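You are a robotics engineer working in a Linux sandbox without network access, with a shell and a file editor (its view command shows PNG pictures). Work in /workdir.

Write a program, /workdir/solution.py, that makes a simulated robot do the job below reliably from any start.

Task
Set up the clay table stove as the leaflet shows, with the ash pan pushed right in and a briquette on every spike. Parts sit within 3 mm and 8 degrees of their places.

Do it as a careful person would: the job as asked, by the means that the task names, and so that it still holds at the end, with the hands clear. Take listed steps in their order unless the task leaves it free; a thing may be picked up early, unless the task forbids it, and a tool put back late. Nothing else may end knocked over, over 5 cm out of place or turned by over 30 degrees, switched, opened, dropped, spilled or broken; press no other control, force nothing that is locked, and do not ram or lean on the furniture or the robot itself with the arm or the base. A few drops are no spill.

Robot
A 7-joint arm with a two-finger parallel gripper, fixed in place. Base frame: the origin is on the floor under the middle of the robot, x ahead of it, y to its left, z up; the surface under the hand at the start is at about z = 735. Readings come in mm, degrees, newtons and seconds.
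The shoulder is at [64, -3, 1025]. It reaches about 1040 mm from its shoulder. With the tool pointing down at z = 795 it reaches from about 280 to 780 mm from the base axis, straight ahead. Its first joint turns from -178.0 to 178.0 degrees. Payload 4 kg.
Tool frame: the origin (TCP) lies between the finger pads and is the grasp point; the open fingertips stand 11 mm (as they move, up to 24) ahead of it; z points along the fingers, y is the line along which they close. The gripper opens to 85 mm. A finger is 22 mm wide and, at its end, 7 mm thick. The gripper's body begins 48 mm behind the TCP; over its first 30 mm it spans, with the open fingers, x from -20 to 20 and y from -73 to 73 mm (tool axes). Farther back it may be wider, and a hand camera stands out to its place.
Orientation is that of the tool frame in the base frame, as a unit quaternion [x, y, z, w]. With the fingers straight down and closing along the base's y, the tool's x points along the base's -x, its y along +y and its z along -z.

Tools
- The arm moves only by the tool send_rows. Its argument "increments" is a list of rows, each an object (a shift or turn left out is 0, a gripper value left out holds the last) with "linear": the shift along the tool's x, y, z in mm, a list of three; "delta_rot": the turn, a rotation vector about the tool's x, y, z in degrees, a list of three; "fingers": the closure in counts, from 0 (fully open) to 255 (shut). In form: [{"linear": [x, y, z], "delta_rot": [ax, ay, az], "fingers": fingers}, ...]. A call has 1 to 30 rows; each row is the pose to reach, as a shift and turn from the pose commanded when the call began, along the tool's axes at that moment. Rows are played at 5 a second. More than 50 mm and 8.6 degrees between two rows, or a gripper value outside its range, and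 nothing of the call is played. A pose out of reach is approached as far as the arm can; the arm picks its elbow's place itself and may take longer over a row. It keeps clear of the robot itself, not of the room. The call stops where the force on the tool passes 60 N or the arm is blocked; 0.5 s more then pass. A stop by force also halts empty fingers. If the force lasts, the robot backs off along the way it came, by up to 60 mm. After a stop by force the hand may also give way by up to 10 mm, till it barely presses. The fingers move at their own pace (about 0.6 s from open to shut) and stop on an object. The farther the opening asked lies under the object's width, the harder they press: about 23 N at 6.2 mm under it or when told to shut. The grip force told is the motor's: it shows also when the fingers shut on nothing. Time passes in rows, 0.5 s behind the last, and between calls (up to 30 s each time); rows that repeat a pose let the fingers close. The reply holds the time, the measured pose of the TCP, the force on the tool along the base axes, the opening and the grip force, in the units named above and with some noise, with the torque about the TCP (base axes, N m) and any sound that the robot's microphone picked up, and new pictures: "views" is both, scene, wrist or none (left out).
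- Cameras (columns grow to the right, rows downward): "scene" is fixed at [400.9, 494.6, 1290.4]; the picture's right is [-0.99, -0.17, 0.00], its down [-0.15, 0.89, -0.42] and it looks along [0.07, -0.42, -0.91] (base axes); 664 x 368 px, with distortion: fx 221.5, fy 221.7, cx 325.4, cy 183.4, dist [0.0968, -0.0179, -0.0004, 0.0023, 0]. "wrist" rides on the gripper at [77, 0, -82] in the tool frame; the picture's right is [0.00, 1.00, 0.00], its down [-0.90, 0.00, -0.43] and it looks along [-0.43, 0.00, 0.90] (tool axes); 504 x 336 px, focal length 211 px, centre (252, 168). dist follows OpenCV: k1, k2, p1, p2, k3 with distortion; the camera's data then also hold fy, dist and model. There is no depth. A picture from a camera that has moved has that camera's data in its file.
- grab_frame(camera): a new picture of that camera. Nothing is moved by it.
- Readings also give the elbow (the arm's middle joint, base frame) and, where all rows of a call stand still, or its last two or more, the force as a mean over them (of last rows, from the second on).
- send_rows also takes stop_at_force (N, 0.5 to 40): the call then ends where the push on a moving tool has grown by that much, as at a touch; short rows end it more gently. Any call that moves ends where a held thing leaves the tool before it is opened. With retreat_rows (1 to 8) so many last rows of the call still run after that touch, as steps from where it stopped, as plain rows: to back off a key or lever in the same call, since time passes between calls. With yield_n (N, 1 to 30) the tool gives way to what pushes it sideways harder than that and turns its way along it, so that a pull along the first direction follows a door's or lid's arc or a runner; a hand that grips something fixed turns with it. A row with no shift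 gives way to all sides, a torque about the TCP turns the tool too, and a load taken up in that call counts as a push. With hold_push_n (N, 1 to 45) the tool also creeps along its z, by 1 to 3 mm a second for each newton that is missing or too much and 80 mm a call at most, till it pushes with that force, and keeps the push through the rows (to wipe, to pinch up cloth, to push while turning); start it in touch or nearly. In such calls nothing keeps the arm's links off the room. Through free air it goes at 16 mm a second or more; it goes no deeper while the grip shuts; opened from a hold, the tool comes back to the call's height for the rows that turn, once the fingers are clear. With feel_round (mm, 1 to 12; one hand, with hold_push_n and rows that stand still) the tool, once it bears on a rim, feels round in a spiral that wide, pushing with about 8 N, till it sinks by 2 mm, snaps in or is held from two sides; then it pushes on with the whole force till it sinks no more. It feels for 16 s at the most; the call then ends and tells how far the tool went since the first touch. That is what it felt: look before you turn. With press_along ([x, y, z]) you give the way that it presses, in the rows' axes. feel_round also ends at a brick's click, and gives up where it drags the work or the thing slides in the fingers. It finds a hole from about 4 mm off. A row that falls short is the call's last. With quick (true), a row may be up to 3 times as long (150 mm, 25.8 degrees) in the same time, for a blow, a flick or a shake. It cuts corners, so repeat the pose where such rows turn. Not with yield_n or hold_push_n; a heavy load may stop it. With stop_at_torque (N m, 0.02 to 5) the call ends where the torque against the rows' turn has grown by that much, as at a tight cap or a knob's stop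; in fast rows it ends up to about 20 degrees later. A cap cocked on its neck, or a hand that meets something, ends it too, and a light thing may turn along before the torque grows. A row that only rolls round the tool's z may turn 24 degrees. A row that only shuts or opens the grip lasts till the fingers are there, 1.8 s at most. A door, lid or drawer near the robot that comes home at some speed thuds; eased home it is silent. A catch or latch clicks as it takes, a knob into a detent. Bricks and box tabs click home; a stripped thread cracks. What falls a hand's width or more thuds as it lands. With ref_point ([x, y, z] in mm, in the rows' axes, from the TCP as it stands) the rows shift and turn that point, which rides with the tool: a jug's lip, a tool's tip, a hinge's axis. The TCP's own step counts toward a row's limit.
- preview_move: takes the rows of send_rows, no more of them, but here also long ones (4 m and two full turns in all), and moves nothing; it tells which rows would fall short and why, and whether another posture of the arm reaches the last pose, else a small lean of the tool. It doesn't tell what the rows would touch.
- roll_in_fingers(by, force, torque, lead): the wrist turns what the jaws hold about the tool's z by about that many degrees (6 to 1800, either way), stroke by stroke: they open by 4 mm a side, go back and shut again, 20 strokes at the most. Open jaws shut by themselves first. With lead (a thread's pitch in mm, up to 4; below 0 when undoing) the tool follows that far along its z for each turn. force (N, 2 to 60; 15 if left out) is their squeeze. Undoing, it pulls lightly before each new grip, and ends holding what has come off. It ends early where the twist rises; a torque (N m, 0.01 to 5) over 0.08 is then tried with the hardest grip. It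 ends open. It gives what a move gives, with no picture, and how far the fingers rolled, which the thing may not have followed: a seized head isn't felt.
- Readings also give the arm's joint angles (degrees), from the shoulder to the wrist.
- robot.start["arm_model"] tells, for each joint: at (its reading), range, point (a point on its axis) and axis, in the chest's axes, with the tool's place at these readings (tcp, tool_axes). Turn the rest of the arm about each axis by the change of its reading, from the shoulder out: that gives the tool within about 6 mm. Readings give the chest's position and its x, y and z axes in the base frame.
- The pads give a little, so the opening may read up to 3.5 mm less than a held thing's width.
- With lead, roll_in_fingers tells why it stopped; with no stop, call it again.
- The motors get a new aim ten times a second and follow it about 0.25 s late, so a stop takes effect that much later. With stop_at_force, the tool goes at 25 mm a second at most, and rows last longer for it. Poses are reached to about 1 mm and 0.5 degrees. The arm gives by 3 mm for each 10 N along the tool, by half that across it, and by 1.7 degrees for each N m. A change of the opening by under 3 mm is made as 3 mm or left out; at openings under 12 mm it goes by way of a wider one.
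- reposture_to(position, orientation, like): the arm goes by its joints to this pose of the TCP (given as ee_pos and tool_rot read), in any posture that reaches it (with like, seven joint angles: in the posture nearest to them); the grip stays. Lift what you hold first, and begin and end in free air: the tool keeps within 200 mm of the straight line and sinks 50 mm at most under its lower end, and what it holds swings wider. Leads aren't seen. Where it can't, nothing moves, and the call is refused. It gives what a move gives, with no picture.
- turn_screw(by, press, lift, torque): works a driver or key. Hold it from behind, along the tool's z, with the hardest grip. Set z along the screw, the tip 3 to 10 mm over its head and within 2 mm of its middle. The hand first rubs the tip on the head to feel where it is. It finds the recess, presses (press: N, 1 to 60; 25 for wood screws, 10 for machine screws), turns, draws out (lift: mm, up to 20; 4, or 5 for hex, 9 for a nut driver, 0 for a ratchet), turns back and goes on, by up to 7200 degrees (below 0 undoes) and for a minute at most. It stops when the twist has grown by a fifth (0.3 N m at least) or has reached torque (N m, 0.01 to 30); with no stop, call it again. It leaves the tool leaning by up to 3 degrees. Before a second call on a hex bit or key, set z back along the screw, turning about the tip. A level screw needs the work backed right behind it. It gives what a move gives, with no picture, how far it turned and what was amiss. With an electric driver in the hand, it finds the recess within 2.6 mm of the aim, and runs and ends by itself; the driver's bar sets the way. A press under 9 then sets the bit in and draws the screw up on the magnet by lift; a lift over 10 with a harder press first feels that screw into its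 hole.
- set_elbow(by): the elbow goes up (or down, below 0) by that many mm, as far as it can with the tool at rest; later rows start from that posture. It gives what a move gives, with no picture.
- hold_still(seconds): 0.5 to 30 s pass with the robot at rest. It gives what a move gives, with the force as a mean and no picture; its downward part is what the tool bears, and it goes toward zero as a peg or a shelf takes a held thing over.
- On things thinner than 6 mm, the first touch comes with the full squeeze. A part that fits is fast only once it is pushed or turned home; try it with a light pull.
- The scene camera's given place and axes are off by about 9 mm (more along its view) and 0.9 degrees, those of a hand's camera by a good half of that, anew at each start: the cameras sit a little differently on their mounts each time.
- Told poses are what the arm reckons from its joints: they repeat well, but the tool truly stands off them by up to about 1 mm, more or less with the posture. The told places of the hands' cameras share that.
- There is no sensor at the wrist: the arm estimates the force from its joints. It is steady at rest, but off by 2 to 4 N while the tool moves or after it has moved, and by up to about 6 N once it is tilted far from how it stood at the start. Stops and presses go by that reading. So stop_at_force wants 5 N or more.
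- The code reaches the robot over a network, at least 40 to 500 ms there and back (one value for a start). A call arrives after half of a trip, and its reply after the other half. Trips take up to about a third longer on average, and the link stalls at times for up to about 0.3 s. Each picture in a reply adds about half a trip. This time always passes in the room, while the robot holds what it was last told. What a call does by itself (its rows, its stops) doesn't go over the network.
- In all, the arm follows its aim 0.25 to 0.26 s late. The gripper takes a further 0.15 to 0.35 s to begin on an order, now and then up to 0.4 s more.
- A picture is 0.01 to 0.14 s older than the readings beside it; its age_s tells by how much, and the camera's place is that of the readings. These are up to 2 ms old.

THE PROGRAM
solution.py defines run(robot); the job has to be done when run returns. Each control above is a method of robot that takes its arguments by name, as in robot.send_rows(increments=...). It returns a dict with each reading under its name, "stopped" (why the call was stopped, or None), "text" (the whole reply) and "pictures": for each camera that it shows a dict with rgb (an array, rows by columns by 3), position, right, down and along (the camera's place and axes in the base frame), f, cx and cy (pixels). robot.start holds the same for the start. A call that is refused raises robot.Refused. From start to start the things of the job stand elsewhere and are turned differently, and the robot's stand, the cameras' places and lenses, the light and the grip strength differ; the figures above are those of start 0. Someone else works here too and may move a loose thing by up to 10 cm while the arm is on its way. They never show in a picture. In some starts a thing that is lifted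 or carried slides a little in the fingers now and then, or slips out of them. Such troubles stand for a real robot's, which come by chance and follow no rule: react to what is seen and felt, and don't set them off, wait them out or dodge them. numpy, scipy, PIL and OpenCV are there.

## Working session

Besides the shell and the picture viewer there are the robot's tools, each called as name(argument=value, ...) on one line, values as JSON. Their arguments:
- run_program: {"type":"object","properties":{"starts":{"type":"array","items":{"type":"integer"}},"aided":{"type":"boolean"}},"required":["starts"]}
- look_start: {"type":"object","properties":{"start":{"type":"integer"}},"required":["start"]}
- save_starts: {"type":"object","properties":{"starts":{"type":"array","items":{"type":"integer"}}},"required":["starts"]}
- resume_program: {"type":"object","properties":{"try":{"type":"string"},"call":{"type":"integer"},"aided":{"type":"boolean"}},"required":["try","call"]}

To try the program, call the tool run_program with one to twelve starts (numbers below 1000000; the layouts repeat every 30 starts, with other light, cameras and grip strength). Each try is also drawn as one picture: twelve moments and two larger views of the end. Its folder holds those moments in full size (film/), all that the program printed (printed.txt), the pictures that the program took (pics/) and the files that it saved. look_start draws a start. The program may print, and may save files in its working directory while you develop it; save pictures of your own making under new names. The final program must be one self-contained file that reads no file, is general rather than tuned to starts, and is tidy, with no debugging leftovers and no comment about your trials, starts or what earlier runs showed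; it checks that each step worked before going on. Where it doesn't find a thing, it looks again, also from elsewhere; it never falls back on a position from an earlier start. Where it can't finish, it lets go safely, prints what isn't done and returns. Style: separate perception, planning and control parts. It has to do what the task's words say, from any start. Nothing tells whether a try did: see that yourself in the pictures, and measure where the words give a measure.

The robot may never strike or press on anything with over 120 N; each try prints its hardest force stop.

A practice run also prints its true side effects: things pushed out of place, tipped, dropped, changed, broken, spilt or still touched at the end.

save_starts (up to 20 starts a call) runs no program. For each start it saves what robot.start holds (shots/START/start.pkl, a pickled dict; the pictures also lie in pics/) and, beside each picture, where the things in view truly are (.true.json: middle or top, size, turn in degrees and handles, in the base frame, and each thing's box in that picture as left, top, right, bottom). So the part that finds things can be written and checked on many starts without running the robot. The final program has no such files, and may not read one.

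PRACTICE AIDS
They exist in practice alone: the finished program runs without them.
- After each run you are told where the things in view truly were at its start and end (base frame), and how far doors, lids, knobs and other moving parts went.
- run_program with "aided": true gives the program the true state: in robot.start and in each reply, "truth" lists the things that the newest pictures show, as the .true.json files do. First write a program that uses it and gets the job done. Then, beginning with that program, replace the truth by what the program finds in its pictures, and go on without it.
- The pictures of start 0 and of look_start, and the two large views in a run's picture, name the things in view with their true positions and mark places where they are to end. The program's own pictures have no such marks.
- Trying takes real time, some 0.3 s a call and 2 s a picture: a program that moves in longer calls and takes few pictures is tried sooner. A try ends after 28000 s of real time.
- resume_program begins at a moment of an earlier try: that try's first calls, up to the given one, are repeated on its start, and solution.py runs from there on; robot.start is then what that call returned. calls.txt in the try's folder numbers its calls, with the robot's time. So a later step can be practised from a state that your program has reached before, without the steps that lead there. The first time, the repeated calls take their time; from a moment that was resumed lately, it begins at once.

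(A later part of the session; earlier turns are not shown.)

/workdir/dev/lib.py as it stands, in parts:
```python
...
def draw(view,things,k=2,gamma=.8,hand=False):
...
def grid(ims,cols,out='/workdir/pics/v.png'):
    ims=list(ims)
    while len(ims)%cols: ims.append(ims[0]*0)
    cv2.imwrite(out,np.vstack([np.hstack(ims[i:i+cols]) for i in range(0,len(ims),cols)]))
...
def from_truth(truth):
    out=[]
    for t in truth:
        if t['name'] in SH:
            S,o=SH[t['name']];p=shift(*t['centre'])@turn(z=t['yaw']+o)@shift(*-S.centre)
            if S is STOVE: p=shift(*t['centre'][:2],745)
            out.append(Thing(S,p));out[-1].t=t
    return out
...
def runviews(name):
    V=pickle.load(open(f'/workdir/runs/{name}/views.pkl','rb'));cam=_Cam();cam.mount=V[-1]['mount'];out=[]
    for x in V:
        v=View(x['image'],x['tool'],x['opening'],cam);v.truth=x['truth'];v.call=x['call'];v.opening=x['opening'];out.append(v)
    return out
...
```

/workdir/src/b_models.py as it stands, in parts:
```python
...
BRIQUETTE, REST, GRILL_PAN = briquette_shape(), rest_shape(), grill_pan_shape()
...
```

View /workdir/runs/020_start37/film.png

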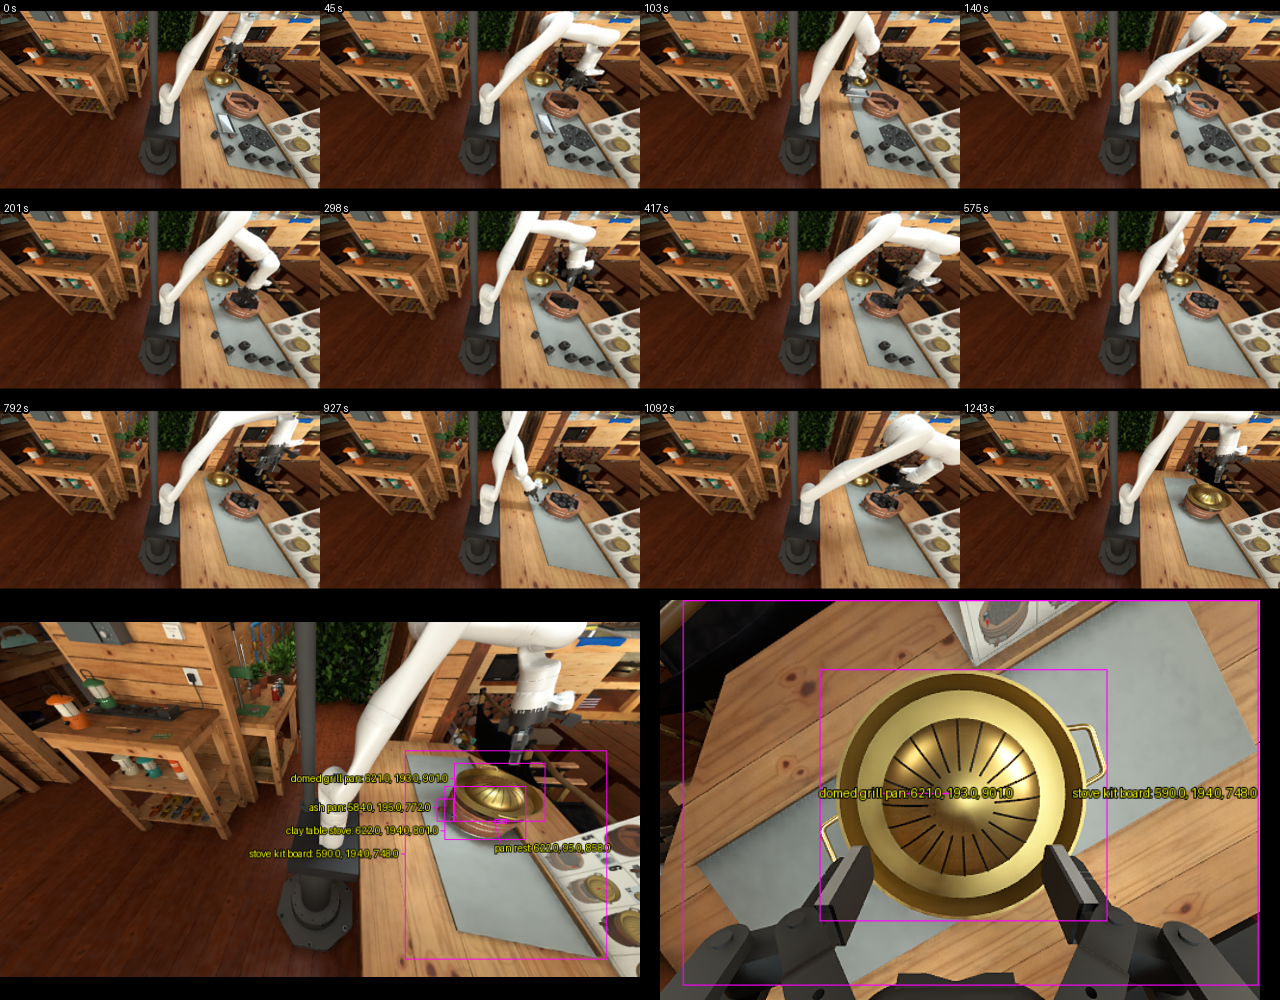

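```bash
cd /workdir; grep -h -E "pan: seen|in hand.*grill|follow.*grill|plan \('grill" runs/020*/log.txt | cut -c1-210; echo; sed -n '/errors pan rest 1/,$p' runs/020_start31/log.txt | cut -c1-200 | head -50;  sed -n '/errors briquette 3/,/errors briquette 6/p' runs/020_start36/log.txt | cut -c1-200 | grep -v "in hand\|errors"
```

```text
[ 792.9 c354] plan ('grill pan', array([638.6, 549.7, 774.4]), np.float64(1.1), (array([-15.5,  -0. ,   0. ]), 134.78617197852302), 44.978545001035336, 17)
[ 799.9 c356] follow v74 True grill pan [638.  549.9 774.7] tilt 0.5 yaw -0.3 sup 0.71/141  ERR [ 0.   0.9 -0.3] tt 0
[ 820.4 c366] in hand v75 grill pan sup 0.58/71 slide [-2.1 -0.4  2.5] [ 0.7 -2.6 -0.3] w 5.9  ERR [-1.2 -2.3 -0.3] tt 2
[ 824.0 c369] in hand v76 grill pan sup 0.58/73 slide [0.1 0.2 0.3] [-0.1  0.2 -0.2] w 5.9  ERR [-1.2 -2.1 -0.8] tt 3
[ 852.6 c380]    pan: seen - nominal (towards grip, across, up) [ 0.2 -0.8 -6. ] seen - left [ 0.8 -3.9 -2.1] nominal tilt [ 1.7  2.3 57.2]
[ 852.6 c380] plan ('grill pan', array([674.2, 247.9, 900.2]), 0.2, (array([-15.1,   0. ,   0. ]), 45.786687393993645), 44.97854500103534, 17)
[ 858.4 c382] follow v80 True grill pan [674.1 247.8 900.5] tilt 0.1 yaw 90.9 sup 0.68/144  ERR [ 0.1  0.8 -0.5] tt 0
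[ 872.3 c391] in hand v81 grill pan sup 0.59/63 slide [-0.3 -0.2 -0.3] [-0.7  0.  -0.2] w 5.9  ERR [0.5 0.4 2.8] tt 2
[ 875.7 c394] in hand v82 grill pan sup 0.58/68 slide [-1.1  0.   1.6] [ 0.4 -1.1 -0. ] w 5.9  ERR [-0.6 -1.5  2. ] tt 2
[ 903.8 c404]    pan: seen - nominal (towards grip, across, up) [ 0.1 -0.8 -4.2] seen - left [ 0.7 -2.3 -1.9] nominal tilt [ 1.   1.1 57.3]
[ 903.8 c404] plan ('grill pan', array([673.5, 246.4, 900.2]), 0.2, (array([-15. ,  -0.2,   0. ]), 45.31360372720021), 44.97854500103534, 17)
[ 909.6 c406] follow v86 True grill pan [673.3 246.5 900.4] tilt 0.2 yaw 90.2 sup 0.65/139  ERR [ 0.3  0.5 -0.6] tt 0
[ 924.8 c416] in hand v87 grill pan sup 0.64/68 slide [ 0.4 -0.5  1.4] [ 0.4 -0.5 -0.6] w 5.9  ERR [0.7 0.5 1.4] tt 1
[ 928.1 c419] in hand v88 grill pan sup 0.61/70 slide [-2.  -0.   2.3] [ 0.3 -1.3  0.3] w 5.9  ERR [-0.6 -2.  -0.9] tt 1
[ 957.0 c430]    pan: seen - nominal (towards grip, across, up) [ 0.5 -0.5 -6.1] seen - left [ 0.9 -3.2 -1.5] nominal tilt [ 1.7  1.8 57.2]
[ 957.0 c430] plan ('grill pan', array([673.9, 247.1, 900.3]), 0.2, (array([-15.1,  -0.2,   0. ]), 45.013367407252396), 44.97854500103534, 17)
[ 967.4 c434] follow v92 True grill pan [673.6 246.8 900.4] tilt 0.3 yaw 90.6 sup 0.63/141  ERR [ 0.6  0.8 -0.6] tt 0
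[ 982.4 c444] in hand v93 grill pan sup 0.64/67 slide [-0.3 -0.4  1.3] [ 0.3 -0.7 -0.2] w 5.9  ERR [ 0.1 -0.3  1. ] tt 1
[ 985.8 c447] in hand v94 grill pan sup 0.59/69 slide [-2.2 -0.2  1.8] [ 0.5 -1.5  0.3] w 5.9  ERR [-1.  -1.8 -0.6] tt 2
[1016.1 c459]    pan: seen - nominal (towards grip, across, up) [ 0.1  0.8 -5.6] seen - left [ 0.3 -2.8 -1.4] nominal tilt [ 1.8  1.9 57.2]
[1016.1 c459] plan ('grill pan', array([674.3, 246.7, 900.2]), 0.2, (array([-14.9,  -0. ,   0. ]), 45.40781859582806), 44.97854500103534, 17)
[1022.1 c461] follow v98 True grill pan [674.3 247.1 900.5] tilt 0.0 yaw 90.2 sup 0.68/140  ERR [ 0.3  1.1 -0.5] tt 0
[1037.2 c471] in hand v99 grill pan sup 0.58/66 slide [-0.7 -0.9  2.6] [ 0.4  0.2 -0.3] w 5.9  ERR [-0.2 -0.7  0.2] tt 2
[1040.6 c474] in hand v100 grill pan sup 0.64/70 slide [-0.3  0.1  0.9] [ 0.1 -0.4 -0.2] w 5.9  ERR [-0.2 -0.6 -1.4] tt 1
[1071.7 c487]    pan: seen - nominal (towards grip, across, up) [ 0.5 -0.5 -5.6] seen - left [ 0.9 -1.3 -0.8] nominal tilt [ 1.2  0.4 57.3]
[1109.7 c432] plan ('grill pan', array([584.2, 586. , 774.6]), np.float64(0.3), (array([-15.1,   0.2,   0. ]), 85.36523923023843), 89.9910177435205, 17)
[1125.5 c436] follow v104 True grill pan [584.  586.6 774.9] tilt 0.2 yaw 93.3 sup 0.79/101  ERR [ 0.   0.6 -0.1] tt 0
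[1146.6 c446] in hand v105 grill pan sup 0.53/25 slide [ 0.1 -0.4 -0. ] [0.1 1.8 0.1] w 4.0  ERR [1.1 5.3 2.7] tt 1
[1150.9 c449] in hand v106 grill pan sup 0.66/25 slide [-1.3 -0.4 -0.9] [-0.7  0.8  0.2] w 4.0  ERR [0.9 3.6 2.8] tt 2
[1180.9 c461]    pan: seen - nominal (towards grip, across, up) [ 1.2  4.9 -3.8] seen - left [ 1.1  3.  -3.1] nominal tilt [ 0.8 -2.4 57.2]
[1180.9 c461] plan ('grill pan', array([621.9, 190.7, 901. ]), 0.2, (array([-15. ,   0.1,   0. ]), 43.33733175988867), 44.99176972922921, 17)
[1190.5 c464] follow v110 True grill pan [622.3 190.7 901.2] tilt 0.1 yaw 88.2 sup 0.68/151  ERR [0.3 0.7 0.2] tt 0
[1207.0 c474] in hand v111 grill pan sup 0.52/71 slide [-0.9 -0.6 -0.7] [-0.5  0.4  0.3] w 4.0  ERR [1.9 1.2 3.7] tt 2
[1210.9 c477] in hand v112 grill pan sup 0.61/71 slide [-0.4  0.1 -0.3] [-0.3 -0.3  0.3] w 4.0  ERR [1.7 1.6 4.2] tt 2
[1241.5 c490]    pan: seen - nominal (towards grip, across, up) [ 0.8  4.7 -2.6] seen - left [ 0.7  1.3 -2.7] nominal tilt [ 0.4 -0.3 57.3]
[ 608.9 c288] plan ('grill pan', array([637.4, 598.8, 775.5]), 0.7, (array([-15.,   0.,   0.]), 134.94494853807868), 45.05246863302321, 17)
[ 627.0 c293] follow v61 True grill pan [637.6 599.1 775.5] tilt 0.1 yaw -0.3 sup 0.78/134  ERR [-0.4  0.1  0.5] tt 0
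[ 644.1 c300] in hand v62 grill pan sup 0.70/56 slide [-0.4 -0.1  2.8] [ 1.4 -2.2 -0.2] w 7.2  ERR [-0.1 -0.2  8.9] tt 5
[ 647.9 c303] in hand v63 grill pan sup 0.72/56 slide [-0.5 -0.3  0.2] [ 0.  -0.3 -0.3] w 6.8  ERR [-0.7 -0.6  5.6] tt 3
[ 677.6 c316]    pan: seen - nominal (towards grip, across, up) [ 0.4  0.8 -6.9] seen - left [ 0.4 -0.8 -3. ] nominal tilt [ 2.4  1.9 57.2]
[ 590.4 c286] plan ('grill pan', array([637.6, 649.6, 775. ]), 0.6, (array([-15.1,  -0. ,   0. ]), 134.84146296240723), 45.092196690934195, 17)
[ 608.6 c291] follow v61 True grill pan [638.3 649.8 775.5] tilt 0.1 yaw 0.0 sup 0.75/141  ERR [0.3 0.8 0.5] tt 0
[ 629.8 c301] in hand v62 grill pan sup 0.73/61 slide [-0.6 -0.4  0.9] [ 0.6 -1.6 -0.2] w 6.0  ERR [-0.  -0.3  3. ] tt 2
[ 632.9 c304] in hand v63 grill pan sup 0.65/66 slide [-1.7 -0.2  1.4] [ 0.2 -1.   0.3] w 6.0  ERR [-1.2 -1.1  0.9] tt 2
[ 662.6 c317]    pan: seen - nominal (towards grip, across, up) [ 0.3  0.5 -5.3] seen - left [ 0.2 -3.2 -1.9] nominal tilt [ 2.   2.3 57.2]
[ 662.6 c317] plan ('grill pan', array([673.9, 345.8, 901.2]), 0.1, (array([-14.8,   0. ,   0. ]), 45.40956173206778), 45.0921966909342, 17)
[ 668.5 c319] follow v67 True grill pan [673.7 346.4 901.4] tilt 0.2 yaw 90.4 sup 0.70/141  ERR [-0.3  0.4  0.4] tt 0
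[ 682.6 c329] in hand v68 grill pan sup 0.73/63 slide [-0.2 -0.7  1.7] [ 0.8 -1.9 -0.7] w 6.0  ERR [-0.8 -0.9  2.2] tt 1
[ 686.0 c332] in hand v69 grill pan sup 0.65/66 slide [-1.4  0.1  1.3] [-0.1 -0.3 -0.1] w 6.0  ERR [-1.4 -1.2  1.8] tt 2
[ 712.3 c342]    pan: seen - nominal (towards grip, across, up) [-1.3 -0.9 -6.1] seen - left [-1.1 -3.1 -2. ] nominal tilt [ 2.   1.8 57.2]
[ 712.3 c342] plan ('grill pan', array([674.7, 345.5, 901.1]), 0.1, (array([-15.1,   0.2,   0. ]), 45.52169434034304), 45.0921966909342, 17)
[ 718.4 c344] follow v73 True grill pan [674.9 345.7 901.2] tilt 0.2 yaw 90.5 sup 0.76/141  ERR [0.9 0.7 0.2] tt 0
[ 729.8 c351] in hand v74 grill pan sup 0.70/59 slide [ 0.3  0.1 -0.2] [-0.2 -0.1 -0.5] w 6.0  ERR [0.2 0.6 3.7] tt 1
[ 732.9 c354] in hand v75 grill pan sup 0.73/59 slide [0.1 0.2 0.2] [-0.1  0.1 -0.1] w 6.0  ERR [0.9 0.  3.1] tt 2
[ 762.6 c367]    pan: seen - nominal (towards grip, across, up) [ 0.1 -0.9 -2.6] seen - left [ 0.6  0.1 -2.6] nominal tilt [ 1.  -0.  57.3]
[ 671.0 c322] plan ('grill pan', array([688.1, 548.6, 775.5]), 0.9, (array([-15.,   0.,   0.]), 134.84353877316724), 44.978987858877886, 17)
[ 689.9 c327] follow v71 True grill pan [687.9 548.7 775.5] tilt 0.1 yaw -0.3 sup 0.73/128  ERR [-0.1 -0.3  0.5] tt 0
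[ 711.0 c337] in hand v72 grill pan sup 0.67/57 slide [-0.9 -0.3  0.3] [ 0.2 -1.1  0.1] w 6.0  ERR [-0.2  0.2  3.7] tt 2
[ 714.1 c340] in hand v73 grill pan sup 0.64/57 slide [-0.1 -0.1 -0.1] [ 0.1 -0.2  0. ] w 6.0  ERR [ 0.1 -0.5  3.7] tt 2
[ 740.5 c352]    pan: seen - nominal (towards grip, across, up) [-0.9  0.9 -4.3] seen - left [-1.1 -0.5 -2.9] nominal tilt [ 1.6  1.  57.3]

[ 599.4 c240]    errors pan rest 1 [0.9 0. ]
[ 599.4 c240]    errors pan rest 1 [0.9 0. ]
[ 599.4 c240] plan ('pan rest', array([481.7, 545.7, 748.1]), 0.0, (array([  0., -12.,   0.]), 59.99974150680761), 30.00524582020527, 46)
[ 606.2 c242] follow v52 True pan rest [481.4 546.1 748. ] tilt 0.0 yaw -0.0 sup 0.64/55  ERR [-0.6  0.1  0. ] tt 0
[ 617.5 c248]   reply stopped in row 5: the held thing left the tool; the commanded pose is now the measured one [480.6, 542.9, 923.3] [-1.0, -0.3, -3.2] 0.0 stopped in row 5: the held thing left the 
[ 619.2 c248] !! pan rest 2: a move was stopped (stopped in row 5: the held thing left the tool; the commanded pose is now the measured one)
[ 655.5 c262] found (v58) stove [721.6 294.  801. ] tilt 0.0 yaw 0.0 sup 0.75/1497 
      grill pan [687.8 599.  774.6] tilt 0.3 yaw -0.3 sup 0.78/312 
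      pan rest [557.7 371.9 758. ] tilt 0.0 yaw -0.0 sup 0.73/169
[ 682.6 c269] found (v61) stove [721.6 294.  801. ] tilt 0.0 yaw 0.0 sup 0.75/1497 
      grill pan [687.8 598.9 774.6] tilt 0.1 yaw -0.2 sup 0.80/436 
      pan rest [557.8 371.9 758. ] tilt 0.0 yaw 0.0 sup 0.68/279
[ 694.4 c271] straightened [14.0, 12.1, -1.6, 90.8, 0.5, 57.1, -0.5]
[ 728.6 c283] found (v67) stove [721.6 294.  801. ] tilt 0.0 yaw 0.0 sup 0.75/1497 
      grill pan [687.8 598.9 774.7] tilt 0.1 yaw -0.2 sup 0.79/840 
      pan rest [557.6 372.  757.9] tilt 0.1 yaw 0.0 sup 0.70/419
[ 728.6 c283] plan ('pan rest', array([557.6, 372. , 757.9]), 0.0, (array([ -0., -12.,   0.]), 30.0049938486608), 30.005245820205303, 46)
[ 741.3 c285] straightened [-21.2, 12.2, 0.5, 90.6, -0.2, 57.5, 0.3]
[ 748.4 c287] follow v68 True pan rest [557.7 372.3 757.9] tilt 0.1 yaw -0.1 sup 0.61/55  ERR [-0.3  0.3 -0.1] tt 0
[ 763.5 c294] in hand v69 pan rest sup 0.83/38 slide [-0.8 -0.   0. ] [0.1 0.3 0. ] w 23.5  ERR [-1.3  0.  -0.7] tt 0
[ 768.5 c297] in hand v70 pan rest sup 0.77/38 slide [-0. -0. -0.] [0.1 0.1 0. ] w 23.5  ERR [-0.9 -0.5 -0.6] tt 0
[ 778.0 c302] let go pan rest [636.2 343.4 857.6] [-1.5, -1.9, 0.5] [22.4, 50.2, -17.9, 63.7, 16.7, 56.7, -10.2]
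[ 785.3 c306] seated v71 pan rest [636.4 344.  857.9] tilt 0.0 yaw 0.0 sup 0.72/55 moved [ 0.5  0.5 -0.1]  ERR [-0.6  0.  -0.1] tt 0
[ 785.3 c306]    errors pan rest 2 [0.7 0. ]
[ 785.3 c306]    errors pan rest 2 [0.7 0. ]
[ 785.3 c306] !! pan rest 3: no pan rest was found
[ 802.4 c313] straightened [24.4, 12.0, -1.8, 91.0, 0.4, 57.0, -0.4]
[ 831.0 c322] found (v77) stove [721.6 294.  801. ] tilt 0.0 yaw 0.0 sup 0.75/1497 
      grill pan [687.8 599.2 774.6] tilt 0.2 yaw -0.1 sup 0.75/308
[ 858.5 c329] found (v80) stove [721.6 294.  801. ] tilt 0.0 yaw 0.0 sup 0.75/1497 
      grill pan [687.8 599.3 774.6] tilt 0.2 yaw -0.1 sup 0.79/429
[ 874.3 c333] straightened [49.2, 12.2, 0.1, 90.6, -0.3, 57.4, 0.5]
[ 897.9 c343] found (v86) stove [721.6 294.  801. ] tilt 0.0 yaw 0.0 sup 0.75/1497 
      grill pan [687.7 599.2 774.5] tilt 0.1 yaw -0.1 sup 0.78/826
[ 897.9 c343] !! pan rest 3: no pan rest was found
[ 910.6 c346] straightened [-21.4, 11.9, 0.5, 91.0, -0.4, 56.9, 0.6]
[ 947.2 c359] found (v92) stove [721.6 294.  801. ] tilt 0.0 yaw 0.0 sup 0.75/1497 
      grill pan [688.1 598.8 774.5] tilt 0.2 yaw -0.1 sup 0.78/306
[ 972.8 c366] found (v95) stove [721.6 294.  801. ] tilt 0.0 yaw 0.0 sup 0.75/1497 
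      grill pan [688.1 599.  774.6] tilt 0.0 yaw -0.0 sup 0.80/427
[1015.7 c379] found (v101) stove [721.6 294.  801. ] tilt 0.0 yaw 0.0 sup 0.75/1497 
      grill pan [688.  598.9 774.7] tilt 0.0 yaw -0.0 sup 0.79/825
[1015.7 c379] !! pan rest 3: no pan rest was found
[1029.6 c382] straightened [-20.0, 12.1, 2.2, 90.8, -0.7, 57.2, 0.7]
[1066.2 c395] found (v107) stove [721.6 294.  801. ] tilt 0.0 yaw 0.0 sup 0.75/1497 
      grill pan [687.9 599.2 774.7] tilt 0.2 yaw -0.1 sup 0.74/310
[1092.9 c402] found (v110) stove [721.6 294.  801. ] tilt 0.0 yaw 0.0 sup 0.75/1497 
      grill pan [687.8 599.2 774.7] tilt 0.1 yaw -0.0 sup 0.77/435
[1137.4 c415] found (v116) stove [721.6 294.  801. ] tilt 0.0 yaw 0.0 sup 0.75/1497 
      grill pan [687.9 598.9 774.6] tilt 0.2 yaw -0.1 sup 0.77/839
[ 363.6 c155] plan ('briquette', array([ 665.4, -145.5,  770.7]), np.float64(2.2), (array([ 0., -2.,  0.]), -39.31768637552012), -60.015298012183955, 56.7)
[ 369.3 c157] follow v34 True briquette [ 665.7 -145.8  770.6] tilt 0.0 yaw 22.3 sup 0.93/61  ERR [ 0.7  0.2 -0.4] tt 0
[ 377.1 c162]   reply stopped in row 4: the held thing left the tool; the commanded pose is now the measured one [666.0, -146.1, 929.0] [0.0, -0.1, 1.9] 0.0 stopped in row 4: the held thing left the t
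[ 378.3 c162] !! briquette 4: a move was stopped (stopped in row 4: the held thing left the tool; the commanded pose is now the measured one)
[ 391.6 c167] straightened [6.3, 12.0, 2.6, 90.8, -0.6, 57.1, 0.8]
[ 421.2 c178] found (v40) stove [672.4 244.4 800.6] tilt 0.1 yaw -0.0 sup 0.77/1494 
      grill pan [638.6 549.7 774.4] tilt 0.5 yaw -0.2 sup 0.82/352 
      briquette [588.3 -80.8 770.2] tilt 0.2 yaw -5.1 sup 0.85/205 
      briquette [ 595.3 -145.6  770.5] tilt 0.3 yaw 10.3 sup 0.77/193 
      briquette [ 694.7 -180.   759.8] tilt 89.1 yaw 53.4 sup 0.88/102 
      pan rest [427.9 477.3 747.2] tilt 0.1 yaw 0.0 sup 0.77/161 
      pan rest [523.8 372.  757.3] tilt 0.0 yaw -0.0 sup 0.76/167 
      pan rest [508.6 322.1 757.5] tilt 0.1 yaw -0.0 sup 0.70/116
[ 450.1 c185] settle v43 briquette [ 694.7 -180.   759.8] tilt 89.1 yaw 53.4 sup 0.88/102 => briquette [ 694.5 -180.1  760. ] tilt 89.1 yaw 53.9 sup 0.62/184 ERR [ 0.5 -0.1 -2. ] tt 90
[ 450.1 c185] plan ('briquette', array([ 595.3, -145.6,  770.5]), np.float64(2.2), (array([-0.1, -2.3,  0. ]), -49.69088432162308), -60.015298012183955, 56.7)
[ 466.4 c187] straightened [-16.3, 12.0, 3.0, 90.8, -1.2, 57.3, 1.1]
[ 471.9 c189] follow v44 True briquette [ 595.6 -145.9  770.4] tilt 0.3 yaw 11.2 sup 0.95/61  ERR [ 0.6  0.1 -0.6] tt 0
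[ 501.4 c206] let go briquette [645.5 292.1 821.7] [1.1, -0.6, 3.1] [31.0, 56.9, 9.8, 51.2, -6.6, 72.0, -83.4]
[ 508.1 c210] seated v47 briquette [645.2 292.1 821.7] tilt 0.1 yaw 0.3 sup 0.89/61 moved [-0.3  0.5  0.1]  ERR [ 0.2  0.1 -0.3] tt 0
[ 508.1 c210] plan ('briquette', array([588.3, -80.8, 770.2]), np.float64(1.4), (array([-0.1, -2.1,  0. ]), -5.0602306182317465), 59.98650704958893, 56.7)
[ 513.4 c212] follow v48 True briquette [588.3 -80.6 770.1] tilt 0.2 yaw -4.6 sup 0.95/61  ERR [ 0.3  0.4 -0.9] tt 0
[ 540.2 c227] let go briquette [645.8 198.  821.5] [0.0, 0.5, 3.4] [8.8, 52.9, -20.4, 63.3, 16.6, 65.3, 31.9]
[ 546.0 c231] seated v51 briquette [646.3 197.7 821.8] tilt 0.2 yaw 0.2 sup 0.87/61 moved [ 0.8 -0.5  0.3]  ERR [ 0.3  0.7 -0.2] tt 0
[ 546.0 c231] plan None
[ 546.0 c231] plan None
[ 546.0 c231] plan ('briquette', array([ 694.5, -180.1,  760. ]), np.float64(8.4), (array([ 0.7, 30.9,  0. ]), 144.1258218343593), -90.00000000000001, 60.0)
[ 555.9 c234] follow v52 True briquette [ 695.9 -180.8  760.2] tilt 89.1 yaw 53.9 sup 0.85/66  ERR [ 1.9 -0.8 -1.8] tt 90
[ 608.5 c254] let go briquette [ 720.5 -125.9  770.7] [-2.9, -2.0, 7.3] [31.1, 88.0, 64.0, 46.6, -7.7, 70.7, -98.8]
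[ 612.2 c256] plan ('briquette', array([ 720.3, -125.6,  770.6]), np.float64(1.3), (array([ 0., -2.,  0.]), -1.440084994623481e-14), -0.014550786849773253, 56.7)
[ 620.0 c258] straightened [13.3, 12.0, 0.7, 90.9, -0.1, 57.1, 0.3]
[ 624.9 c260] follow v55 True briquette [ 719.9 -124.4  770.5] tilt 0.0 yaw 179.6 sup 0.93/61  ERR [-0.1  0.6 -0.5] tt 180
[ 650.8 c274] let go briquette [618.2 245.2 821.6] [1.2, -0.4, 2.7] [26.4, 49.0, 5.3, 66.9, -4.0, 62.6, -21.3]
[ 657.4 c278] seated v58 briquette [617.9 244.9 821.8] tilt 0.0 yaw 0.4 sup 0.77/61 moved [-0.7  0.   0.3]  ERR [-0.1 -0.1 -0.2] tt 180
```

```bash
cd /workdir; cat > dev/q4.py <<'E'
from lib import *
import re
ims=[]
for r in ('020_start37','020_start50','020_start38'):
    V=runviews(r);log=open(f'/workdir/runs/{r}/log.txt').read()
    ns=[int(re.findall(r'follow v(\d+) \w+ grill',log)[0]),int(re.findall(r'in hand v(\d+) grill',log)[1]),int(re.findall(r'seated v(\d+) grill',log)[0])]
    for n in ns:
        v=V[n];T=[t for t in from_truth(v.truth) if t.shape is GRILL_PAN]
        ims.append(draw(v,T,1,.8))
grid(ims,3)
E
cd dev; python q4.py
```

```text
(no output)
```

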